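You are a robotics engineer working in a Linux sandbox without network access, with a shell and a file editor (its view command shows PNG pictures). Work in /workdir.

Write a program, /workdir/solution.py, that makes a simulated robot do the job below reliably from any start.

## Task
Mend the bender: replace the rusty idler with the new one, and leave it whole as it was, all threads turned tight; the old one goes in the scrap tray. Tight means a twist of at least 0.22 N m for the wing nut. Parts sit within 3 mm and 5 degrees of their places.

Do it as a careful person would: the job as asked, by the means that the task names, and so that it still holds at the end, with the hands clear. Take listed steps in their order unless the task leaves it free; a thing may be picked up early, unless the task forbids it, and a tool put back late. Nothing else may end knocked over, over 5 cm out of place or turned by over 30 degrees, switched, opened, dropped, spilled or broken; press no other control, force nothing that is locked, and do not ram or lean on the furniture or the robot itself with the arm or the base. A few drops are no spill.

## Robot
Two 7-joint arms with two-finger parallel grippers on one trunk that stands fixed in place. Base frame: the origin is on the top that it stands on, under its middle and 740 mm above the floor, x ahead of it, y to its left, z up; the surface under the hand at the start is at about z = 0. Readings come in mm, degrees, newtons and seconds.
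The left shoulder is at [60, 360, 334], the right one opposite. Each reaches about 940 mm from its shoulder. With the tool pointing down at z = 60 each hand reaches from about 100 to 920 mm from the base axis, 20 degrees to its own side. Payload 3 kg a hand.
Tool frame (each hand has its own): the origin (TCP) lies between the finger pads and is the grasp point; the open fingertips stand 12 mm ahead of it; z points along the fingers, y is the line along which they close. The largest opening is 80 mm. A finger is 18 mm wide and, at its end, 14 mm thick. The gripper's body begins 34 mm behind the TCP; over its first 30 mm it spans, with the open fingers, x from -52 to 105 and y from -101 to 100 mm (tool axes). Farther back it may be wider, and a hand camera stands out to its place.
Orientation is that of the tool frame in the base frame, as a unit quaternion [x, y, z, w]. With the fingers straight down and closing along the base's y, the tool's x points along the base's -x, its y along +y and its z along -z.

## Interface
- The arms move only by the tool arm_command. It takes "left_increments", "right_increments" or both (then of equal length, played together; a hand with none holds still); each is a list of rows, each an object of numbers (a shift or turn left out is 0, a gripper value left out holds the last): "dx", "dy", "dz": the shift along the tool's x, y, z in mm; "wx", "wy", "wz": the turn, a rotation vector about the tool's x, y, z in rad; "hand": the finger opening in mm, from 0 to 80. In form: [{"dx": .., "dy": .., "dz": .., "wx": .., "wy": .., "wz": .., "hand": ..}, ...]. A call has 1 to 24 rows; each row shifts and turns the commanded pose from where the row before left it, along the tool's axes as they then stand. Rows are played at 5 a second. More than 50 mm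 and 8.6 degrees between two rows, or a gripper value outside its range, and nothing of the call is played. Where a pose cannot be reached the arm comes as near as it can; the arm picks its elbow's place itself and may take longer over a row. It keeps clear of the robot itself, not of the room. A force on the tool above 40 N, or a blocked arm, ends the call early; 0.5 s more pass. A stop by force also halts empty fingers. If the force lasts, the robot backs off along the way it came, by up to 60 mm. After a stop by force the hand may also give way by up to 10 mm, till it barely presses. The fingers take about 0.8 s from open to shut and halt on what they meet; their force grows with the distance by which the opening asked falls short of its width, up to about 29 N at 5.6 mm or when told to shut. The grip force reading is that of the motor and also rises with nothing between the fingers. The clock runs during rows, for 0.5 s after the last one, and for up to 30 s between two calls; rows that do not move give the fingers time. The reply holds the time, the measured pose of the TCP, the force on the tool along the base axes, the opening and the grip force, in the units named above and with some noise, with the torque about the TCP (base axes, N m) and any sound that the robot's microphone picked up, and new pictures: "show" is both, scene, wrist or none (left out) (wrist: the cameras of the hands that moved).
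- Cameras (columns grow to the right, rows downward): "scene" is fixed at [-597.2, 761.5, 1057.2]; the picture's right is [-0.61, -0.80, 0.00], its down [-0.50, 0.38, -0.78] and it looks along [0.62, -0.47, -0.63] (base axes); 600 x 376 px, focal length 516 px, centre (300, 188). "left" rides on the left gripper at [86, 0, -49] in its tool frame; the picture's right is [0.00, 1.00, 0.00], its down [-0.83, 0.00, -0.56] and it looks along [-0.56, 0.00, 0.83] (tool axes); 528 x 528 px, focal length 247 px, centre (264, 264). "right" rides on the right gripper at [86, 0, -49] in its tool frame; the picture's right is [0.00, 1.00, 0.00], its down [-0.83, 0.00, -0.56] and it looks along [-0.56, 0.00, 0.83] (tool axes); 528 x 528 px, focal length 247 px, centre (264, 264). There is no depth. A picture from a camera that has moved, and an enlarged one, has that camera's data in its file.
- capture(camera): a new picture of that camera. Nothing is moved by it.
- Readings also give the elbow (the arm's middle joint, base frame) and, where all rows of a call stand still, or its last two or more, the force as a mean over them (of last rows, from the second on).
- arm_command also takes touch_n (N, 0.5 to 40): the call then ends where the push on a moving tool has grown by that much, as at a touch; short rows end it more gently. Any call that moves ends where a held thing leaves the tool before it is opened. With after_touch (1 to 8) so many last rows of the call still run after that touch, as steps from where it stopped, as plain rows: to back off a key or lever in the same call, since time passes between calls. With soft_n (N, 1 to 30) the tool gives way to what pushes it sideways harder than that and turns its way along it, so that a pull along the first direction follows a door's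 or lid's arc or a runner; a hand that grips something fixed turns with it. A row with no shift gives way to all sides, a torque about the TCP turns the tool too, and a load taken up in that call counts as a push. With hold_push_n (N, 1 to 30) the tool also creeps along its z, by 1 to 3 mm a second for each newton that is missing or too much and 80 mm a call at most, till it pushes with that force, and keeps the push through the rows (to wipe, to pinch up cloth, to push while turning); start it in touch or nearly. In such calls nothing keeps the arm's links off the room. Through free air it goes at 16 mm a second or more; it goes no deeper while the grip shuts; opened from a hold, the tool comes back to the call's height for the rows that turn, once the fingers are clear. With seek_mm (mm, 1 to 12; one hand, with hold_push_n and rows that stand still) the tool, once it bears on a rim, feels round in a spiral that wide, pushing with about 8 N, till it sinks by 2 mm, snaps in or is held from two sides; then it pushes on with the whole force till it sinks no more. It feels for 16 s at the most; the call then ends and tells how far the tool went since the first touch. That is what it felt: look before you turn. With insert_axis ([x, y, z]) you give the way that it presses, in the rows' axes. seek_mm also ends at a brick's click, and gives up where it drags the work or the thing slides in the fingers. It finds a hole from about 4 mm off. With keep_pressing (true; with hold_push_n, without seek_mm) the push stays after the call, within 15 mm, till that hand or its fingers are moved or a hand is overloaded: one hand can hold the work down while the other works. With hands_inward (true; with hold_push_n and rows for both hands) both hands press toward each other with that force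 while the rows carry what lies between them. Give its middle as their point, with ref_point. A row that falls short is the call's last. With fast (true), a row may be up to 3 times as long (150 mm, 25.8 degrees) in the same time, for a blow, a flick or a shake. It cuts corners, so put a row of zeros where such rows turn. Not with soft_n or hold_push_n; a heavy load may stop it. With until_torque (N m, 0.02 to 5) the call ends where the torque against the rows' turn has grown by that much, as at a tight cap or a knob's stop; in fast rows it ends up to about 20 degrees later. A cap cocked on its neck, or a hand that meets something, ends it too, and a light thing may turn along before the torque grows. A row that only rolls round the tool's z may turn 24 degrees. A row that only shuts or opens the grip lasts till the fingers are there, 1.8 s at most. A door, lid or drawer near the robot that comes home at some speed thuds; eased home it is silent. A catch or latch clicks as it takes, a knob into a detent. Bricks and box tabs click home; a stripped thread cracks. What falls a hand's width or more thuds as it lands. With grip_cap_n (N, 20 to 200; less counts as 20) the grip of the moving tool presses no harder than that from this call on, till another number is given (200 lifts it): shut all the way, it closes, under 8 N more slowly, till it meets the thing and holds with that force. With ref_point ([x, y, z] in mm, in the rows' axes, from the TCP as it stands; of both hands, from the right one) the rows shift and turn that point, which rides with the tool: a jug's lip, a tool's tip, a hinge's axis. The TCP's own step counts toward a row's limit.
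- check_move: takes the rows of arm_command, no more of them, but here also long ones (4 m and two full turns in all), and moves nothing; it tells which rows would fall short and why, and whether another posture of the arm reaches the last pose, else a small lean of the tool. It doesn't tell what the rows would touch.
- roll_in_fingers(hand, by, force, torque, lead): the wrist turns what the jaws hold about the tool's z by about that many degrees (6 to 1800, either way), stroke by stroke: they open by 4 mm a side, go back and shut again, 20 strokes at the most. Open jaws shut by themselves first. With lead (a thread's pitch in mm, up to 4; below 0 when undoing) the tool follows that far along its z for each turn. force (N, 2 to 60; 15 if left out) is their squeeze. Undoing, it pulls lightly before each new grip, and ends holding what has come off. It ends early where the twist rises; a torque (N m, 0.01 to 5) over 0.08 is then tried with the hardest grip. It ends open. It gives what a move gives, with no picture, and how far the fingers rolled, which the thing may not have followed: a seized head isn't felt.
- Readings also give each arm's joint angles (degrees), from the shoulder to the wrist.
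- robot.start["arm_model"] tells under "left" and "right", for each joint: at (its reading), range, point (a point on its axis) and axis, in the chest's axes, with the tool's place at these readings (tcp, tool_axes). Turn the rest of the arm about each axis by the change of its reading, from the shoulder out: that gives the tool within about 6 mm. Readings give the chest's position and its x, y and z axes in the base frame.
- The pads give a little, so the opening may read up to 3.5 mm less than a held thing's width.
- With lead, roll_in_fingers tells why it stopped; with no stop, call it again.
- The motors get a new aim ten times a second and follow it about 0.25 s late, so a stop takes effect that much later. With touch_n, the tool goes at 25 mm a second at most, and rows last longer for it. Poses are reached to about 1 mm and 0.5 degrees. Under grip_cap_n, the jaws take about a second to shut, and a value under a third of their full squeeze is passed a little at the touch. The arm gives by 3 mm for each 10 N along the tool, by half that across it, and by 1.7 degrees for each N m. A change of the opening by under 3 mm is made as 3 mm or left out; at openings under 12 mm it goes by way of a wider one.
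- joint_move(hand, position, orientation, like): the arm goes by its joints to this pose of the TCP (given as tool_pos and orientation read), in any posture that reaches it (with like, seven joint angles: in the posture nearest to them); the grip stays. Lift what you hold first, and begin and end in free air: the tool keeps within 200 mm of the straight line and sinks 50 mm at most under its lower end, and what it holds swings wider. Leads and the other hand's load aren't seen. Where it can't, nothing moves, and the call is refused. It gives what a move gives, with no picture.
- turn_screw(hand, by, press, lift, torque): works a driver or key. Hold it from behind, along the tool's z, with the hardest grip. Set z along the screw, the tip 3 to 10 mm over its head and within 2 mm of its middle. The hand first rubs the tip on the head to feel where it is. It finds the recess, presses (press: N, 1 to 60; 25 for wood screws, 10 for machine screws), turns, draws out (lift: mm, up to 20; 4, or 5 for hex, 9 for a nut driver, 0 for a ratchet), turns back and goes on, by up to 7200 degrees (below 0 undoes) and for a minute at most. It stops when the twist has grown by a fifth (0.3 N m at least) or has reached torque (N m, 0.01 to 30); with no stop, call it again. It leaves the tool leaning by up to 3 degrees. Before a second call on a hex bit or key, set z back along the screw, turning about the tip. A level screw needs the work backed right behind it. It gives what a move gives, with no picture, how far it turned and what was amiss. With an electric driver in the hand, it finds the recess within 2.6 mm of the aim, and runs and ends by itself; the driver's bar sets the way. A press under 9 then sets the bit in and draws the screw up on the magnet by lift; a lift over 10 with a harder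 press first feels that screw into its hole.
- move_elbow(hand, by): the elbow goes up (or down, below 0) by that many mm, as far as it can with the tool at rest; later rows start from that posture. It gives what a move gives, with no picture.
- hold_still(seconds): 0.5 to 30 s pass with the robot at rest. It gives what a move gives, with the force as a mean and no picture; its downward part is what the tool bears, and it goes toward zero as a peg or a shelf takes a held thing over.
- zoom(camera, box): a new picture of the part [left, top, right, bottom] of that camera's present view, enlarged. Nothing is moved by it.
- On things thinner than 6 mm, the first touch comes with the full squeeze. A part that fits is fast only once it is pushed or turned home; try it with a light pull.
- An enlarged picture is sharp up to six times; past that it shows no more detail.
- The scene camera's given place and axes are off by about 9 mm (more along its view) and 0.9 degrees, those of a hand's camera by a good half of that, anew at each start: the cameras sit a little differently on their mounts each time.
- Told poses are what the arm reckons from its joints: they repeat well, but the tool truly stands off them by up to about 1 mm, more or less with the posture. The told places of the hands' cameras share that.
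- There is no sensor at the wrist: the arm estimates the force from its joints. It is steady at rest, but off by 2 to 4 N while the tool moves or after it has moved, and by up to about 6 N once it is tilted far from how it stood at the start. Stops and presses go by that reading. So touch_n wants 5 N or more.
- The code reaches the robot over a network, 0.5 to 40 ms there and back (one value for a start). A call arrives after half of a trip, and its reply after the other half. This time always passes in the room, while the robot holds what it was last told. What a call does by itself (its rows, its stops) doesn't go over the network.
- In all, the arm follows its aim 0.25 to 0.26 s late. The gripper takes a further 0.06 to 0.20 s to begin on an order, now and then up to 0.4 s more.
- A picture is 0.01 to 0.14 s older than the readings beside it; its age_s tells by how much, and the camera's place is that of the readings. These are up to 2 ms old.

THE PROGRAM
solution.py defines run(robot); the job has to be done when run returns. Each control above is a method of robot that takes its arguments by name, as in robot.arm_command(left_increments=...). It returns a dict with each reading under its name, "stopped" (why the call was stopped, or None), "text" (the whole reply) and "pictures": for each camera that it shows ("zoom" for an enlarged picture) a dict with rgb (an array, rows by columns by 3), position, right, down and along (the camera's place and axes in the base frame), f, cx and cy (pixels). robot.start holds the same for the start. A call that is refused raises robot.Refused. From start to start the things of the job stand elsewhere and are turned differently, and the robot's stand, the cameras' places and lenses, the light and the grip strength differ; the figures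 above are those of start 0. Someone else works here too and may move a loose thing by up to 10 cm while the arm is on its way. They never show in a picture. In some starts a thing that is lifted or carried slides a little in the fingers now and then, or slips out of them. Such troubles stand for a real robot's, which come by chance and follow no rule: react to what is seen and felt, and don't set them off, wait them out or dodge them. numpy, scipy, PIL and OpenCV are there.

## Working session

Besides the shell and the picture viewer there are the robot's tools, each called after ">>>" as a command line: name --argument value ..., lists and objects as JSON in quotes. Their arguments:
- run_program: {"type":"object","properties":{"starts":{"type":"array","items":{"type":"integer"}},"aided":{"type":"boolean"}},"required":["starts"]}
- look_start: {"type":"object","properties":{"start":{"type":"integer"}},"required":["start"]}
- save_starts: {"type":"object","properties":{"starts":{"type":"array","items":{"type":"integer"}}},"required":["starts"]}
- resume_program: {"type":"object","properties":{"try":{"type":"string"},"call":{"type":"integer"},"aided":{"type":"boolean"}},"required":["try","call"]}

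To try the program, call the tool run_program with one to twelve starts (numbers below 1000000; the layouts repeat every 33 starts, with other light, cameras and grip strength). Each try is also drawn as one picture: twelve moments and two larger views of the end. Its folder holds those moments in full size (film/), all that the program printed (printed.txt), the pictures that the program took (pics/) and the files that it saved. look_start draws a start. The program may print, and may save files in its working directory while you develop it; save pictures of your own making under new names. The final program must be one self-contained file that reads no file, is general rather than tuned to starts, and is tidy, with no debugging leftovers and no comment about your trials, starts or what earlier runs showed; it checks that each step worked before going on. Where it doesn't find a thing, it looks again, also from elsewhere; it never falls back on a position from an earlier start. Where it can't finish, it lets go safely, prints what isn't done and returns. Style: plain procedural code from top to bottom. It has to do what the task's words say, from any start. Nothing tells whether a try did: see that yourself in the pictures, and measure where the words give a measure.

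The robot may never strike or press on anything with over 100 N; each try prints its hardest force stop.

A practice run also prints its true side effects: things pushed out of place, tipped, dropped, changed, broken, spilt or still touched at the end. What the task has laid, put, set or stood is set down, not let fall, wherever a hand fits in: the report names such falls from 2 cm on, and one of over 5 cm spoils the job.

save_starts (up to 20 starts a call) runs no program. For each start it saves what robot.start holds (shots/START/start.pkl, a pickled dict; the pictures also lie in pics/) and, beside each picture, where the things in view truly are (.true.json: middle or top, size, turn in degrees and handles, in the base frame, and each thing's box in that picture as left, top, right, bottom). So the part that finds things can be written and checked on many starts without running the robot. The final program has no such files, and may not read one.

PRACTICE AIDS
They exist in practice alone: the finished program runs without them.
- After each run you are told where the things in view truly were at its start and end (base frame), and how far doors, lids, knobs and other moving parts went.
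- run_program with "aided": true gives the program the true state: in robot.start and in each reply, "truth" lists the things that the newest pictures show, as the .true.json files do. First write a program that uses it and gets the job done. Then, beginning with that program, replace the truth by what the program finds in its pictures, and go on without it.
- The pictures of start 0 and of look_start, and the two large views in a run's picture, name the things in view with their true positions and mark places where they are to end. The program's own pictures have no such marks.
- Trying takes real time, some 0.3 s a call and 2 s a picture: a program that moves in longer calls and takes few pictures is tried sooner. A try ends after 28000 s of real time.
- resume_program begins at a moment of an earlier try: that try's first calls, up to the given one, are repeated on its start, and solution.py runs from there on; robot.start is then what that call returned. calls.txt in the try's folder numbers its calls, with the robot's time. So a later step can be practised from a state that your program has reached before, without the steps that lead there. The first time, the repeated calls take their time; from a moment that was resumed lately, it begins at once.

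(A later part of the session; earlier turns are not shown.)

```bash
cd /workdir && cat src/10_head.py src/20_motion.py
```

```text
"""Replace the rusty idler of the ring bender with the new one.

A pose of a hand is [x, y, z, yaw, tilt] of its pinch point, which lies a little ahead of the TCP.
At yaw 0 the hand's camera is on the -x side; a positive tilt raises the camera.
A place of a thing is [x, y, z, yaw, roll]: where the foot of its axis is, the height it rests at,
its turn about the upright and its roll about its own x. Units: mm, degrees, N.
"""
import re
from functools import cache
from itertools import islice, product

import cv2
import numpy as np
from scipy.ndimage import distance_transform_edt
from scipy.optimize import least_squares
from scipy.spatial import ConvexHull
from scipy.spatial.transform import Rotation

PINCH = 7.0
SHOULDERS = {"left": np.array([60.0, 360.0]), "right": np.array([60.0, -360.0])}
THREAD_PITCH = 1.25
CRANK_LEAN = 8.0
LEAFLET_SLOPE = 0.57
PLAIN_TILTS = (0, 10, -10, 20, -20)
REST_JOINTS = np.array([55, 8, 0, 110, 0, 62, -45])
ELBOW_SWIVEL = 37
OVERVIEWS = [(330, -120, 400, 0, 25), (330, 230, 400, 0, 25)]
SEARCH_SPOTS = [(300, -100), (200, 400), (50, 150), (300, 200), (400, -400), (50, -150)]
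HUBS = {"right": [(250, 120), (340, -60)], "left": [(400, 380)]}
TALL, UNSEEN_HEIGHT = 900, 300
MAP_ORIGIN, MAP_CELL, MAP_SIZE = np.array([-250.0, -700.0]), 2.0, (500, 780)


def disc(x, y, radius):
    angles = np.linspace(0, 2 * np.pi, 32, endpoint=False)
    return np.c_[x + radius * np.cos(angles), y + radius * np.sin(angles)]


def rect(x0, y0, x1, y1):
    return np.array([[x0, y0], [x1, y0], [x1, y1], [x0, y1]], float)


# Shapes as upright prisms (outline, bottom, top) round each thing's own axis.
SHAPES = {
    "bender": [(rect(-60, -125, 60, 125), 0, 12), (disc(0, -92, 9), 12, 47), (disc(0, 92, 9), 12, 47),
               (disc(0, -92, 4), 47, 64), (disc(0, 92, 4), 47, 64), (disc(-14, -42, 6), 12, 58),
               (disc(-14, 42, 6), 12, 58), (disc(16, 0, 20), 16, 46), (disc(16, 0, 7), 46, 90),
               (disc(16, 0, 3), 90, 102)],
    "idler": [(disc(0, 0, 20), 0, 30)],
    "plate": [(rect(-42.5, -108, 14.5, 108), 0, 6), (disc(0, 0, 14), 6, 20)],
    "nut": [(disc(0, 0, 8.5), 0, 11), (rect(-11, -2, 11, 2), 6, 11), (rect(9, -2, 19.5, 2), 10, 22),
            (rect(-19.5, -2, -9, 2), 10, 22)],
    "crank": [(disc(0, 0, 13), 0, 24), (rect(0, -8, 85, 8), 11, 17), (disc(79, 0, 9), 17, 66)],
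    "cap": [(disc(0, 0, 11), 0, 13), (disc(0, 0, 13), 13, 19)],
    "tray": [(rect(-60, -80, 60, 80), 0, 4), (rect(-60, -80, 60, -76), 0, 30), (rect(-60, 76, 60, 80), 0, 30),
             (rect(-60, -80, -56, 80), 0, 30), (rect(56, -80, 60, 80), 0, 30)],
    "leaflet": [(rect(-97 + LEAFLET_SLOPE * z, -210 - 0.2 * z, 97, 210 + 0.2 * z), z, z + 15) for z in range(0, 265, 15)],
}
ROUND = ("idler", "cap")
BORES = {"idler": 6, "nut": 4}
# The rolls at which a part can come to rest.
ROLLS = {"cap": (0, 99, 180), "idler": (0, 90), "nut": (0, 90, 121), "crank": (0, 90, -90), "plate": (0,)}
COLOURS = {"bender": "teal", "plate": "teal", "idler": "steel", "rusty idler": "rust", "nut": "steel", "crank": "black",
           "cap": "red", "tray": "warm", "leaflet": "print"}
# The spacing of the points at which a thing's outline is compared with a picture.
GRAINS = {"bender": 3, "plate": 1.5, "idler": 1.4, "nut": 0.8, "crank": 1.4, "cap": 1, "tray": 3, "leaflet": 5}
# How each part is held: height of the pinch over its foot, opening before the grip, width in the grip,
# straight lift that frees it, and the hand's yaws against the part's own (None for a round part).
HOLDS = {
    "cap": dict(height=7, opening=54, width=24.4, lift=25, turns=(None,)),
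    "crank": dict(height=10, opening=54, width=25.9, lift=45, turns=(0,)),
    "nut": dict(height=12, opening=52, width=15.8, lift=20, turns=(-15, 0, 15)),
    "plate": dict(height=17, opening=50, width=26.7, lift=65, turns=(90, 270)),
    "idler": dict(height=15, opening=60, width=39.8, lift=55, turns=(None,)),
}
# Changes to these holds for a part that stands awkwardly. The pinch may stop short of the part's axis,
# or lie aside of it, so that the fingers draw the part over as they shut.
SPARE_HOLDS = {
    "cap": [dict(opening=36), dict(opening=36, height=12)],
    "crank": [dict(opening=38), dict(opening=38, height=17)],
    "nut": [dict(opening=28), dict(opening=50, height=17, width=38.4, turns=(90,))],
    "plate": [dict(opening=38, turns=range(0, 360, 30))],
    "idler": [dict(opening=52 + 2 * abs(aside), height=height, short=short, aside=aside)
              for aside in (0, -14, 14) for height in (15, 20, 24) for short in (0, 7)],
}
# How far over its seat a part may lie on its pins, and a gap short of any at which it would hang there.
HANGS = {"cap": (5,), "crank": (0, 23), "nut": (8, 4, 0), "plate": (0, 14), "idler": (0,)}
SEATED_GAPS = {"cap": 8, "crank": 12, "plate": 6, "idler": 9}
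# How a part that has fallen over is held, with the fingers closing along its own x.
SIDE_HOLDS = {
    "cap": dict(point=(0, 0, 10), opening=54, width=24.4, lift=25),
    "crank": dict(point=(79, 0, 48), opening=46, width=18.5, lift=25),
    "nut": dict(point=(0, 0, 14), opening=60, width=38.4, lift=25),
    "idler": dict(point=(0, 0, 15), opening=64, width=39.8, lift=25),
}
# The hand and wrist as boxes in the tool's axes: x from, x to, half width in y, z from, z to.
HAND_BOXES = [(-20, 20, 102, -70, -34), (-28, 28, 102, -112, -70), (-52, -27, 16, -85, -47),
              (70, 106, 13, -86, -52), (28, 70, 13, -100, -70), (-38, 38, 95, -142, -107),
              (-46, 46, 20, -165, -104), (-52, 52, 22, -290, -165), (-22, 22, 52, -290, -165),
              (-40, 40, 40, -290, -165)]

state = {}
places = {}
seats = {}


class Setback(Exception):
    """A step did not work out; the message tells which."""


# ---------------------------------------------------------------- moving a hand

def wrap(angle, period=360):
    return (angle + period / 2) % period - period / 2


def turned(points, yaw):
    """Points in the plane, turned about the origin."""
    c, s = np.cos(np.radians(yaw)), np.sin(np.radians(yaw))
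    return np.asarray(points, float) @ np.array([[c, s], [-s, c]])


def tool_axes(pose):
    return Rotation.from_euler("ZY", [pose[3], 180 + pose[4]], degrees=True).as_matrix()


def shifted(pose, x=0, y=0, z=0, yaw=0, tilt=0):
    return pose + np.array([x, y, z, yaw, tilt])


def reading(hand, name):
    return np.array(state["reply"][f"{hand}_{name}"], float)


def tool_frame(hand):
    return reading(hand, "tool_pos"), Rotation.from_quat(reading(hand, "orientation")).as_matrix()


def here(hand):
    """The measured pose; its yaw counts on through whole turns, as the wrist does."""
    tcp, axes = tool_frame(hand)
    yaw = np.degrees(np.arctan2(-axes[0, 1], axes[1, 1]))
    state["yaw"][hand] += wrap(yaw - state["yaw"][hand])
    return np.r_[tcp + PINCH * axes[:, 2], state["yaw"][hand], np.degrees(np.arctan2(axes[2, 0], -axes[2, 2]))]


def subdivide(start, way, mm, degrees):
    poses = []
    for goal in way:
        change = goal - start
        count = max(1, np.linalg.norm(change[:3]) / mm, np.linalg.norm(change[3:]) / degrees)
        poses += list(np.linspace(start, goal, int(np.ceil(count)) + 1)[1:])
        start = goal
    return poses


def rows_through(frame, poses):
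    """Increments that lead from a tool frame through the poses."""
    tcp, axes = frame
    rows = []
    for pose in poses:
        next_axes = tool_axes(pose)
        next_tcp = pose[:3] - PINCH * next_axes[:, 2]
        step = np.r_[axes.T @ (next_tcp - tcp), Rotation.from_matrix(axes.T @ next_axes).as_rotvec()]
        rows.append(dict(zip(("dx", "dy", "dz", "wx", "wy", "wz"), step.tolist())))
        tcp, axes = next_tcp, next_axes
    return rows


def play(hand, rows, **options):
    """Play the rows, less than half a turn a call; returns why they were stopped, or None."""
    count = int(2.95 / max(0.134, *(abs(row.get("wz", 0)) for row in rows)))
    for first in range(0, len(rows), count):
        state["reply"] = state["robot"].arm_command(**{f"{hand}_increments": rows[first:first + count]}, **options)
        here(hand)
        if state["reply"]["stopped"]:
            return state["reply"]["stopped"]
    return None


def move(hand, *way, mm=40, degrees=7.8, **options):
    return play(hand, rows_through(tool_frame(hand), subdivide(here(hand), way, mm, degrees)), **options)


def shut(hand):
    play(hand, [{"hand": 0}])
    return float(reading(hand, "width"))


def spread(hand, opening):
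    """Open the fingers; the small step after it lets an arm that was strained settle."""
    play(hand, [{"hand": opening}, {"dz": -0.2}])


def first_short(hand, poses):
    """Index of the first of these poses that the arm would not reach, or None."""
    text = state["robot"].check_move(**{f"{hand}_increments": rows_through(tool_frame(hand), poses)})["text"]
    if "every row" not in text: log('      chk', poses[-1], text[29:110])
    return None if "every row" in text else int(re.search(r"row (\d+)", text).group(1)) - 1


def reaches(hand, way):
    poses = subdivide(here(hand), way, 400, 50)
    return len(poses) <= 24 and first_short(hand, poses) is None


def follow(hand, way):
    """Go along a way through free air and make sure of having arrived."""
    stopped = move(hand, *way)
    for _ in range(2):
        error = here(hand) - way[-1]
        if stopped or np.abs(error).max() > 20 or (np.abs(error[:3]).max() < 1.5 and np.abs(error[3:]).max() < 1):
            break
        stopped = move(hand, way[-1])
    check_held()
    if stopped or np.abs(here(hand) - way[-1]).max() > 4:
        raise Setback(f"the {hand} hand did not get through: {stopped or 'out of reach'}")


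# ---------------------------------------------------------------- keeping clear of things

def kind_of(name):
    return name.split()[-1]


def lean_of(kind, place):
    """A crank that stands loose leans towards its handle."""
    return CRANK_LEAN if kind == "crank" and place[4] == 0 and place[2] < 60 else 0


def attitude(kind, place):
    return Rotation.from_euler("ZXY", [place[3], place[4], lean_of(kind, place)], degrees=True).as_matrix()


def corners_of(prism):
    outline, *ends = prism
    return np.vstack([np.c_[outline, np.full(len(outline), z)] for z in ends])


def placed(points, place):
    return np.c_[turned(points[:, :2], place[3]), points[:, 2]] + place[:3]


def map_points(heights):
    """The points of all cells of the map, at these heights."""
    flat = MAP_ORIGIN + MAP_CELL * np.moveaxis(np.indices(MAP_SIZE), 0, 2)
    return np.dstack([flat, np.broadcast_to(heights, MAP_SIZE)])


def frame_of(name, place):
    """Origin and axes of a thing at a place."""
    axes = attitude(kind_of(name), place)
    lowest = min((corners_of(prism) @ axes[2]).min() for prism in SHAPES[kind_of(name)])
    return place[:3] - [0, 0, lowest], axes


@cache
def rim_points(kind):
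    """Points all round the bottom and top of each of a thing's prisms, in its own axes."""
    rims = [(np.vstack([np.linspace(a, b, int(np.linalg.norm(b - a) / 6) + 1, endpoint=False)
                        for a, b in zip(outline, np.roll(outline, 1, axis=0))]), *ends) for outline, *ends in SHAPES[kind]]
    return np.vstack([corners_of(rim) for rim in rims])


def height_map(without=(), margin=4):
    """How high the bench and all that stands on it reach, each thing widened by a margin."""
    prisms = [(disc(0, 0, 50), 70), (rect(-250, -24, 26, 24), TALL), (rect(state["bench end"], -700, 750, 860), TALL)]
    for x, y in SHOULDERS.values():
        prisms += [(rect(x - 155, y - 96, x + 10, y + 96), 20), (disc(x, y, 103 - margin / 2), 138),
                   (disc(x, y, 62 - margin), TALL)]
    for name in places.keys() - without:
        origin, axes = frame_of(name, places[name])
        solids = [origin + corners_of(prism) @ axes.T for prism in SHAPES[kind_of(name)]]
        prisms += [(corners[:, :2], corners[:, 2].max()) for corners in solids]
    heights = np.full(MAP_SIZE, 0 if "leaflet" in places else UNSEEN_HEIGHT, np.float32)
    for outline, top in sorted(prisms, key=lambda prism: prism[1]):
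        cells = np.round((outline - MAP_ORIGIN)[:, ::-1] / MAP_CELL * 16).astype(np.int32, order="C")
        cv2.fillConvexPoly(heights, cv2.convexHull(cells), float(top), shift=4)
    size = 2 * int(margin / MAP_CELL) + 1
    return cv2.dilate(heights, cv2.getStructuringElement(cv2.MORPH_ELLIPSE, (size, size)))


def height_at(heights, points):
    cells = np.round((points[..., :2] - MAP_ORIGIN) / MAP_CELL).astype(int)
    return heights[cells[..., 0].clip(0, MAP_SIZE[0] - 1), cells[..., 1].clip(0, MAP_SIZE[1] - 1)]


def hand_points(opening):
    """Points on the hand's surface, from the pinch point, in the tool's axes."""
    boxes = [(x0, x1, -half, half, z0, z1) for x0, x1, half, z0, z1 in HAND_BOXES]
    for thickness, z0, z1 in ((14, -10, 12), (30, -34, -20)):
        inner, outer = opening / 2, opening / 2 + thickness
        boxes += [(-9, 9, inner, outer, z0, z1), (-9, 9, -outer, -inner, z0, z1)]
    points = []
    for box in boxes:
        spacing = 9 if box[5] > -100 else 25
        spans = [np.linspace(a, b, int(np.ceil((b - a) / spacing)) + 1) for a, b in zip(box[::2], box[1::2])]
        grid = np.stack(np.meshgrid(*spans), -1).reshape(-1, 3)
        points.append(grid[(grid[:, 2] == box[5]) | (grid[:, 0] == box[0]) | (grid[:, 0] == box[1])])
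    return np.vstack(points) - [0, 0, PINCH]


def load_points(name, place, pose):
    """Points on a part at a place, as a hand at this pose holds it."""
    origin, axes = frame_of(name, place)
    return (origin + rim_points(kind_of(name)) @ axes.T - pose[:3]) @ tool_axes(pose)


def clearance(heights, points, poses):
    """The least gap between the points of a hand at these poses and what lies beneath them."""
    gaps = []
    for pose in poses:
        spots = pose[:3] + points @ tool_axes(pose).T
        gaps.append((spots[:, 2] - height_at(heights, spots)).min())
    return min(gaps)


def backed_off(pose, lift):
    """The two poses by which a hand leaves a spot: straight up, then back along the tool."""
    raised, rise = shifted(pose, z=lift), 45 if state["held"] else 95
    return [raised, shifted(raised, *(-max(rise - lift, 0) * tool_axes(pose)[:, 2]))]


def crossings(hand, goal):
    """Ways between two poses in free air that clear everything, the low and direct ones first.

    The others lead over a hub, where the hand turns upright.
    """
    start, (heights, points) = here(hand), load_and_hand()
    for end in (start, goal):
        points = points[height_at(heights, end[:3] + points @ tool_axes(end).T) < TALL]
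    for hub in (None, (start[:2] + goal[:2]) / 2, *HUBS[hand]):
        found = 0
        for level in (0, 100, 140, 190, 260, 330, 400):
            first, last = (shifted(pose, z=max(level - pose[2], 0)) for pose in (start, goal))
            middle = [] if hub is None else [np.r_[hub, max(level, 190), pose[3], 0] for pose in (start, goal)]
            way = [first, *middle, last, goal]
            if clearance(heights, points, subdivide(first, way[1:-1], 15, 8)) > 12:
                yield way
                found += 1
                if found == 2:
                    break


def load_and_hand(margin=10):
    """The height map and the points that count while a hand crosses the bench."""
    grip = state["held"]
    if grip:
        return height_map(without=[grip["name"]], margin=margin), np.vstack([hand_points(80), grip["load"]])
    return height_map(margin=margin), hand_points(80)


def travel(hand, goal, then=()):
    """Go to a pose in free air, from which the poses of `then` have to be in reach."""
    for way in crossings(hand, goal):
        if reaches(hand, [*way, *then]):
            follow(hand, way)
            return True
    return False


def frame_at(hand, joints):
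    """Place and axes of the tool at these joint angles."""
    model = state["robot"].start["arm_model"][hand]
    axes, offset = np.eye(3), np.zeros(3)
    for angle, angle_at, point, axis in zip(joints, model["at"], np.array(model["point"]), np.array(model["axis"])):
        turn = Rotation.from_rotvec(axis / np.linalg.norm(axis) * np.radians(angle - angle_at)).as_matrix()
        offset, axes = offset + axes @ (point - turn @ point), axes @ turn
    return axes @ model["tcp"] + offset + state["robot"].start["chest position"], axes @ np.array(model["tool_axes"]).T


def upright(hand, joints):
    """These joint angles with the wrist set so that the hand points straight down, and the hand's pose there."""
    wrist = least_squares(lambda angles: frame_at(hand, [*joints[:4], *angles, joints[6]])[1][:2, 2], joints[4:6]).x
    joints = [float(angle) for angle in (*joints[:4], *wrist, joints[6])]
    tcp, axes = frame_at(hand, joints)
    yaw = np.degrees(np.arctan2(-axes[0, 1], axes[1, 1]))
    return joints, np.r_[tcp - [0, 0, PINCH], easy_yaw(hand, tcp) + wrap(yaw - easy_yaw(hand, tcp)), 0]


def take_posture(hand, joints, margin=40):
    """Change the arm's posture by its joints, if the hand stays clear of everything on the way. True if done."""
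    heights, points = load_and_hand(margin)
    for between in np.linspace(reading(hand, "joint angles"), joints, 16)[1:]:
        tcp, axes = frame_at(hand, between)
        spots = tcp + points @ axes.T
        if (spots[:, 2] - height_at(heights, spots)).min() < margin / 2:
            log('posture unsafe', hand, np.array(joints))
            return False
    try:
        state["reply"] = state["robot"].joint_move(hand=hand, position=tcp.tolist(), like=np.array(joints).tolist(),
                                                   orientation=Rotation.from_matrix(axes).as_quat().tolist())
    except state["robot"].Refused:
        log('posture refused', __import__('sys').exc_info()[1])
        return False
    state["yaw"][hand] = easy_yaw(hand, tcp)
    rep(hand, 'posture')
    check_held()
    return True


def unfold():
    """Lift the right hand by shoulder and elbow alone, for when its wrist can go no farther."""
    joints = reading("right", "joint angles")
    joints[4:6] = np.clip(joints[4:6], [-155, -27], 155)
    options = [joints + [0, lean, 0, fold, 0, 0, 0] for lean in range(-45, 46, 15) for fold in (0, -20, -40)]
    options.sort(key=lambda option: np.linalg.norm((frame_at("right", option)[0] - [330, 0, 380]) * [1, 0.3, 2]))
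    return any(take_posture("right", option, margin=4) for option in options[:10])


def untwist(limit=80, swivel=0):
    """Over many moves the right arm winds itself up; unwind it where its upper arm stands nearly upright.

    With a swivel, the elbow is left leaning out to the right by that much.
    """
    rest, pose = upright("right", REST_JOINTS + swivel * np.array([-1, 0, 1, 0, 0, 0, 0]))
    joints = reading("right", "joint angles")
    if (abs(joints[2]) > limit or abs(joints[4]) > 110) and (travel("right", pose) or unfold()):
        rep('right', 'untwist')
        turn, lean = reading("right", "joint angles")[:2]
        if abs(turn - rest[0]) > 40:
            take_posture("right", upright("right", [turn, np.copysign(rest[1], lean), REST_JOINTS[0] - turn, *rest[3:]])[0])
        take_posture("right", rest)


def stand_aside(spot):
    """Park the left arm upright and outward, with the slim side of its shoulder to the spot."""
    towards = bearing("left", spot)
    joints, pose = upright("left", [-towards, 12 if towards < -44 else -12, towards - 46, 118, 0, 66, 0])
    if np.abs(reading("left", "joint angles") - joints).max() > 16:
        if not travel("left", pose):
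            raise Setback("the left arm cannot be put out of the way")
        take_posture("left", joints, margin=10)
```

```bash
cd /workdir && cat src/30_see.py src/35_find.py
```

```text
# ---------------------------------------------------------------- seeing

def ramp(values, low, high):
    return np.clip((values - low) / (high - low), 0, 1)


def colour_maps(rgb, hand):
    """How much each pixel looks like each material, judged against the wood of the bench."""
    logs = np.log(cv2.GaussianBlur(rgb.astype(np.float32), (0, 0), 0.7) + 8)
    tones = np.dstack([logs[..., 0] - logs[..., 1], logs[..., 2] - logs[..., 1], logs.mean(axis=2)])
    if hand not in state["wood"]:
        state["wood"][hand] = np.median(tones[(np.abs(tones[..., 0] - 0.2) < 0.2) & (tones[..., 1] < -0.15)], axis=0)
    redder, bluer, lighter = np.moveaxis(tones - state["wood"][hand], 2, 0)
    teal, pale, warm = ramp(-redder, 0.22, 0.45), ramp(bluer - redder, 0.1, 0.26), ramp(redder, 0.1, 0.28)
    grey = pale * (1 - teal)
    return dict(teal=teal, print=pale, red=ramp(redder, 0.3, 0.6), warm=warm,
                rust=warm * ramp(-bluer, -0.08, -0.02), steel=grey * ramp(lighter, -1.1, -0.8),
                black=grey * ramp(-lighter, 0.3, 0.7), wood=(1 - pale) * (1 - warm) * ramp(lighter, -0.9, -0.6))


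def project(view, points):
    """Pixels of points of the base frame, allowing for how the camera really sits on its mount."""
    mount = state["mount"][view["hand"]]
    local = (points - view["position"]) @ np.array([view["right"], view["down"], view["along"]]).T - mount[:3]
    local = local @ Rotation.from_rotvec(mount[3:], degrees=True).as_matrix()
    return local[..., :2] / np.maximum(local[..., 2:], 1) * view["f"] + [view["cx"], view["cy"]]


def sample(image, pixels):
    """Values of an image at an array (rows, columns, 2) of pixels; NaN outside it."""
    return cv2.remap(image, (pixels - 0.5).astype(np.float32), None, cv2.INTER_LINEAR,
                     borderMode=cv2.BORDER_CONSTANT, borderValue=np.nan)


def view_of(picture, hand):
    """A picture with its colour maps, which are NaN where the hand itself is in the way."""
    view = dict(picture, hand=hand)
    tcp, axes = tool_frame(hand)
    half = reading(hand, "width") / 2
    finger = np.array([[x, half + y, z] for x in (-11, 11) for y, z in ((-2, 14), (15, 14), (28, -20), (28, -34), (-2, -34))])
    body = np.array([[x, y, z] for x in (-20, 22) for y in (-102, 102) for z in (-33, -70)])
    hidden = np.zeros(picture["rgb"].shape[:2], np.uint8)
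    for corners in (finger, finger * [1, -1, 1], body):
        cv2.fillConvexPoly(hidden, cv2.convexHull(project(view, tcp + corners @ axes.T).astype(np.int32)), 1)
    view["maps"] = {colour: np.where(hidden, np.nan, values).astype(np.float32)
                    for colour, values in colour_maps(picture["rgb"], hand).items()}
    return view


def photograph(hand, spot=None, radius=0):
    """A view from a hand's camera; with a spot, enlarged to what lies within the radius of it."""
    camera = dict(state["robot"].capture(camera=hand)["pictures"][hand], hand=hand)
    if spot is None:
        return view_of(camera, hand)
    half = min(radius * camera["f"] / np.linalg.norm(spot - camera["position"]), camera["cx"])
    middle = np.clip(project(camera, spot), half, 2 * camera["cx"] - half)
    box = np.r_[middle - half, middle + half].astype(int).tolist()
    return view_of(state["robot"].zoom(camera=hand, box=box)["pictures"]["zoom"], hand)


@cache
def marks(kind, roll, step):
    """Points just inside and just outside a thing's outline from above, in its own axes.

    Steel and black paint show their colour only on top, since their sides mirror the bench.
    """
    if kind == "leaflet":
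        rims = [[(y, gap) for y in range(-200, 201, 16)] + [(y, z) for y in (gap - 210, 210 - gap) for z in range(0, 150, 12)]
                for gap in (step / 2, 1.5 * step, -step / 2, -1.5 * step)]
        points = np.array([[(LEAFLET_SLOPE * z - 97, y, z) if z >= 0 else (z - 97, y, 0) for y, z in rim] for rim in rims])
        return np.vstack(points[:2]), np.vstack(points[2:])
    axes = Rotation.from_euler("X", roll, degrees=True).as_matrix()
    corners = np.vstack([corners_of(prism) for prism in SHAPES[kind]]) @ axes.T
    lows, highs = corners.min(axis=0), corners.max(axis=0)
    spans = [step * np.arange(low // step - 2, high // step + 4) for low, high in zip(lows[:2], highs[:2])]
    grid = np.stack(np.meshgrid(*spans, np.arange(lows[2], highs[2] + 0.1), indexing="ij"), -1)
    local, solid = grid @ axes, np.zeros(grid.shape[:3], bool)
    for outline, bottom, top in SHAPES[kind]:
        sides = ConvexHull(outline).equations
        solid |= (local[..., :2] @ sides[:, :2].T + sides[:, 2] < 0).all(axis=-1) & (np.abs(2 * local[..., 2] - bottom - top) <= top - bottom + 0.1)
    solid &= np.linalg.norm(local[..., :2], axis=-1) >= BORES.get(kind, 0)
    covered = solid.any(axis=2)
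    gap, nearest = distance_transform_edt(~covered, return_indices=True)
    levels = [np.where(solid, grid[..., 2], -999).max(axis=2), np.where(solid, grid[..., 2], 999).min(axis=2)]
    sheets = [np.dstack([grid[:, :, 0, :2], level[tuple(nearest)]]) @ axes
              for level in levels[:1 if COLOURS[kind] in ("steel", "black") else 2]]
    bands = covered & (distance_transform_edt(covered) <= 2), ~covered & (gap <= 2)
    return tuple(np.vstack([sheet[band] for sheet in sheets]) for band in bands)


def views_needed(kind):
    return 1 if kind in ("tray", "leaflet") else 2


def match(views, name, guesses, step):
    """How well a thing shows at each of these places, from 0 to 1, in the one or two views that show it best."""
    kind = kind_of(name)
    colour = COLOURS.get(name, COLOURS[kind])
    turns = Rotation.from_euler("Z", guesses[:, 3:4], degrees=True).as_matrix()
    origin, axes = frame_of(name, guesses[0] * [0, 0, 1, 0, 1])
    shares = []
    for least_seen, points in zip((0.7, 0.02), marks(kind, guesses[0, 4], step)):
        points = np.random.default_rng(0).permutation(points)[:80 if len(guesses) > 500 else 500] @ axes.T
        points = np.swapaxes(turns @ points.T, 1, 2) + guesses[:, None, :3] + [0, 0, origin[2] - guesses[0, 2]]
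        values = np.array([sample(view["maps"][colour], project(view, points)) for view in views])
        shares.append(np.nansum(values, axis=2) / np.maximum(np.isfinite(values).sum(axis=2), least_seen * values.shape[2]))
    inside, outside = shares
    return np.sort(np.sqrt(inside) * (inside - outside), axis=0)[-views_needed(kind):].mean(axis=0)


def refine(views, name, place, reach):
    """The best place for a thing within about `reach` of a first guess, and its score."""
    kind = kind_of(name)
    step, radius = GRAINS[kind], np.linalg.norm(marks(kind, place[4], GRAINS[kind])[0][:, :2], axis=1).max()
    turns = (0,) if kind in ROUND and place[4] % 180 == 0 else (-2, -1, 0, 1, 2)
    moves = np.array([[x, y, 0, turn * 57 / radius, 0] for x in range(-2, 3) for y in range(-2, 3) for turn in turns])
    for grain, span, finest in ((3 * step, reach, step), (step, min(reach, 5 * step), 0.15 * step)):
        while span > finest:
            guesses = place + moves * span / 2
            scores = match(views, name, guesses, grain)
            place, span = guesses[scores.argmax()], span * 0.6
    return place, scores.max()


def find(views, name, allowed, rolls=(0,), floors=None, yaws=None):
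    """The best places for a thing on the allowed cells of the map, with their scores.

    floors tells how high the thing would rest on each cell.
    """
    kind, step = kind_of(name), 3 * GRAINS[kind_of(name)]
    stride = max(int(step / MAP_CELL), 1)
    spots = map_points(0 if floors is None else floors)[::stride, ::stride]
    found = []
    for roll in rolls:
        origin, axes = frame_of(name, np.array([0, 0, 0, 0, roll]))
        inner = origin + marks(kind, roll, step)[0] @ axes.T
        radii = np.linalg.norm(inner[:, :2], axis=1)
        seen = [sample(view["maps"][COLOURS.get(name, COLOURS[kind])], project(view, spots + [0, 0, inner[radii.argmin(), 2]])) > 0.4 for view in views]
        near = sum(distance_transform_edt(~shown) * stride * MAP_CELL < radii.min() + 2 * step for shown in seen)
        turns = [0] if kind in ROUND and roll % 180 == 0 else np.arange(*(yaws or (0, 360)), 80 * step / radii.max())
        guesses = np.array([[*spot, turn, roll] for spot in spots[allowed[::stride, ::stride] & (near >= min(len(views), views_needed(kind)))] for turn in turns])
        if len(guesses):
            scores = np.concatenate([match(views, name, batch, step) for batch in np.array_split(guesses, len(guesses) // 4000 + 1)])
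            for _ in range(4):
                best = guesses[scores.argmax()]
                found.append(refine(views, name, best, 1.7 * step))
                scores[(np.linalg.norm(guesses[:, :2] - best[:2], axis=1) < 3 * step) & (np.abs(wrap(guesses[:, 3] - best[3])) < 45)] = -1
    return found


def base_edges(view):
    """Points on the outline of the bender's base in a view, with the outward directions in pixels."""
    corners = corners_of(SHAPES["bender"][0])
    place = places["bender"]
    hull = corners[ConvexHull(project(view, placed(corners, place))).vertices]
    points, normals = [], []
    for first, second in zip(hull, np.roll(hull, -1, axis=0)):
        if first[2] == second[2]:
            along = np.subtract(*project(view, placed(np.array([second, first]), place)))
            points += list(np.linspace(first, second, 44)[3:-3])
            normals += [np.array([along[1], -along[0]]) / np.linalg.norm(along)] * 38
    return np.array(points), np.array(normals)


def fit_bender(views):
    """Fit the bender's place, and the seat of the right camera with it, to the edges of its base. Returns their scatter."""
    for reach in (14, 7, 4, 3):
        offsets = np.arange(-reach - 2, reach + 2.1, 0.25)
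        seen = []
        for view in views:
            points, normals = base_edges(view)
            lines = project(view, placed(points, places["bender"]))[:, None] + offsets[:, None] * normals[:, None]
            red = sample(cv2.GaussianBlur(view["rgb"][..., 0].astype(np.float32), (0, 0), 0.6), lines)
            teal = sample(view["maps"]["teal"], lines)
            rise = np.nan_to_num((red[:, 10:-6] - red[:, 6:-10]) * (teal[:, :-16] > 0.3) * (teal[:, 16:] < 0.3))
            clear = rise.max(axis=1) > 8
            pixels = lines[np.arange(len(lines)), rise.argmax(axis=1) + 8]
            seen.append((view, points[clear], normals[clear], pixels[clear]))

        def misfit(values):
            places["bender"][[0, 1, 3]], state["mount"]["right"] = values[:3], values[3:9]
            gaps = [((project(view, placed(points, places["bender"])) - pixels) * normals).sum(axis=1) + values[9]
                    for view, points, normals, pixels in seen]
            return np.concatenate([*gaps, values[3:] / [5, 5, 5, 0.5, 0.5, 0.5, 0.3]])

        first = np.r_[places["bender"][[0, 1, 3]], state["mount"]["right"], 0]
        result = least_squares(misfit, first, loss="cauchy", f_scale=reach / 8)
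        gaps = misfit(result.x)
    return np.median(np.abs(gaps)) if len(gaps) > 150 else np.inf
# ---------------------------------------------------------------- finding things

def on_bender(x, y, z, yaw=0):
    bender = places["bender"]
    return np.r_[bender[:2] + turned([x, y], bender[3]), z, bender[3] + yaw, 0]


def is_seated(name):
    return name in seats and np.abs(places[name][:2] - seats[name][:2]).max() < 0.01


def views_from(choices):
    """A view by the right hand for each list of poses, from the first of them that it gets to."""
    views = []
    for poses in choices:
        for pose in poses:
            try:
                arrived = travel("right", np.array(pose, float))
            except Setback as setback:
                print(setback)
                continue
            if arrived:
                if reading("right", "width") < 75:
                    spread("right", 80)
                views.append(photograph("right"))
                break
    return views


def views_of(spot, turns=(-120, -30, 60)):
    """Views from above a spot, from several sides."""
    yaws = easy_yaw("right", spot) + np.array(turns)
    return views_from([[np.r_[spot[:2] + turned([20, 0], yaw), z, yaw, 15] for z in (195, 260, 330, 400)] for yaw in yaws])


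def locate(name, views, **options):
    """Find a big thing in the views at hand or, failing that, from above one spot after another."""
    points = map_points(0)
    on_bench = (points[..., 0] > -100) & (points[..., 0] < state["bench end"])
    for spot in (None, *SEARCH_SPOTS):
        views = views if spot is None else views_of(np.array(spot))
        place, score = max(find(views, name, on_bench, **options), key=lambda pair: pair[1], default=(None, 0))
        if name in places and match(views, name, places[name][None], GRAINS[name])[0] > max(score - 0.15, 0.2):
            return
        log('locate', name, place, '%.2f' % score)
        if score > 0.2:
            places[name] = place
            return
    raise Setback(f"the {name} is not to be seen")


def map_bench(views):
    """Find the end of the bench, the leaflet and the tray, and how far each point is from anything unknown."""
    wood = np.nan_to_num(sample(views[0]["maps"]["wood"], project(views[0], map_points(0)))) > 0.5
    rows = wood.sum(axis=1) * MAP_CELL > 100
    if not rows.any():
        raise Setback("no bare bench is to be seen")
    state["bench end"] = map_points(0)[rows, 0, 0].max()
    locate("leaflet", views, yaws=(-70, 70))
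    locate("tray", views, yaws=(-90, 90))
    known = (height_map(margin=36) > 0) & (map_points(0)[..., 0] < state["bench end"] - 40)
    state["room"] = distance_transform_edt(wood | known) * MAP_CELL


def overview():
    views = views_from([[pose] for pose in OVERVIEWS])
    if not views:
        raise Setback("the right hand gets no view of the bench")
    return views


def read_bender(views):
    """Tell from close views which way the bender faces, which idler is rusty and how the crank and nuts stand."""
    if match(views, "cap", np.array([on_bender(16, 0, 92), on_bender(-16, 0, 92)]), GRAINS["cap"]).argmax():
        places["bender"][3] += 180
    slivers = np.array([[on_bender(x, 42 * side + y, 46)[:3] for x in (-30, -32) for y in range(-6, 7)] for side in (-1, 1)])
    rust = sum(np.nansum(sample(view["maps"]["rust"], project(view, slivers)), axis=1) for view in views) / slivers.shape[1]
    log('rust', rust)
    if np.ptp(rust) < 0.25:
        raise Setback("it does not show which idler is rusty")
    side = 1 if rust[1] > rust[0] else -1
    nuts = sorted((on_bender(0, y, 53) for y in (-92, 92)), key=lambda seat: seat[1])
    seats.update({"cap": on_bender(16, 0, 92), "crank": on_bender(16, 0, 67), "plate": on_bender(16, 0, 47),
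                  "near nut": nuts[0], "far nut": nuts[1],
                  "rusty idler": on_bender(-14, 42 * side, 16), "good idler": on_bender(-14, -42 * side, 16)})
    for name, period in (("crank", 360), ("near nut", 180), ("far nut", 180)):
        guesses = np.array([shifted(seats[name], yaw=yaw) for yaw in wrap(np.arange(period))])
        seats[name] = guesses[match(views, name, guesses, GRAINS[kind_of(name)]).argmax()]
    places.update({name: seat.copy() for name, seat in seats.items()})
    seats["new idler"] = seats["rusty idler"]


def survey():
    """Find all that is on the bench, and how the right camera sits on its mount."""
    places.clear()
    for hand in SHOULDERS:
        move(hand, shifted(here(hand), z=400 - here(hand)[2]))
    stand_aside(np.array([150, 200]))
    views = overview()
    map_bench(views)
    locate("bender", views, yaws=(-90, 90))
    close = views_of(places["bender"])
    scatter = fit_bender(views + close)
    log('fit', places["bender"], state["mount"]["right"], scatter, len(close))
    if len(close) < 2 or scatter > 0.8:
        raise Setback("the bender does not show clearly")
    read_bender(close)
    map_bench(views)
    search("new idler", views + close)
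    stand_aside(seats["far nut"])


def miss(name, message):
    """A part is not at the place that it was thought to have."""
    state["astray"].add(name)
    state["ruled out"].append((name, places[name].copy()))
    raise Setback(message)


def is_ruled_out(name, place):
    return any(other == name and np.all(np.abs(place - wrong)[[0, 1, 2, 4]] < [3, 3, 1, 1]) for other, wrong in state["ruled out"])


def without_bender(view):
    """A view in which the bender's base cannot be taken for its top plate."""
    outline = project(view, placed(corners_of(SHAPES["bender"][0]) * 1.03, places["bender"]))
    hidden = cv2.fillConvexPoly(np.zeros(view["rgb"].shape[:2], np.uint8), cv2.convexHull(outline.astype(np.int32)), 1)
    return dict(view, maps={"teal": np.where(hidden, np.float32("nan"), view["maps"]["teal"])})


def spot_part(name, views):
    """Places for a part in these views, on any flat top or on its pins, with their scores."""
    kind = kind_of(name)
    floors = height_map(without=[name], margin=0)
    points = map_points(0)[..., :2]
    for shoulder in SHOULDERS.values():
        floors[(floors == 138) & (np.linalg.norm(points - shoulder, axis=2) > 85)] = 0
    flat = np.isin(floors, (0, 4, 12, 53)) & (points[..., 0] > -120)
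    for other in places.keys() - {name}:
        if kind_of(other) == kind:
            flat &= np.linalg.norm(points - places[other][:2], axis=2) > 15
    found = find([without_bender(view) for view in views] if kind == "plate" else views, name, flat, ROLLS[kind], floors)
    for height in HANGS[kind] if name in state["astray"] else ():
        seat = shifted(seats[name], z=height)
        guesses = np.array([shifted(seat, yaw=yaw) for yaw in (range(-180, 180, 2) if kind in ("nut", "crank") else [0])])
        scores = match(views, name, guesses, GRAINS[kind])
        log('   on seat', height, '%.2f' % scores.max())
        found.append((guesses[scores.argmax()], scores.max() + (0.2 if kind == "plate" else 0.03)))
    return [(place, score) for place, score in found if not is_ruled_out(name, place)]


def search(name, views=()):
    """Find a loose part: in the views at hand, then round where it last was, then all over the bench."""
    for spot in (None, *([places[name]] if name in places else []), *SEARCH_SPOTS):
        views = views if spot is None else views_of(np.array(spot))
        found = spot_part(name, views) if views else []
        place, score = max(found, key=lambda pair: pair[1], default=(None, 0))
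        log('search', name, spot, place, '%.2f' % score, 'TRUE', true_of(name))
        if score > 0.3:
            places[name] = place
            state["parked"].discard(name)
            state["astray"].discard(name)
            return
    raise Setback(f"the {name} is not to be seen")


def look_again(hand, name):
    """Check from above that a loose part lies where it is thought to; returns the correction of its place.

    Where the hand put it down counts for more than the picture, and the left camera's seat is not known.
    """
    kind, place = kind_of(name), places[name]
    origin, axes = frame_of(name, place)
    points = origin + rim_points(kind) @ axes.T
    view = photograph(hand, (points.min(axis=0) + points.max(axis=0)) / 2, 0.7 * np.ptp(points, axis=0).max() + 20)
    seen, score = refine([view], name, place, 6 if hand == "right" else 16)
    change = seen - place
    log('look', name, place, change, '%.2f' % score)
    if score < 0.3 or np.abs(change[:2]).max() > (8 if hand == "right" else 18):
        miss(name, f"the {name} is not where it was")
    if hand == "left" or (name in state["parked"] and np.abs(change[:2]).max() < 2.6):
        change[:2] = 0
        change[3] *= abs(change[3]) > 4
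    places[name] = place + change
    return change
```

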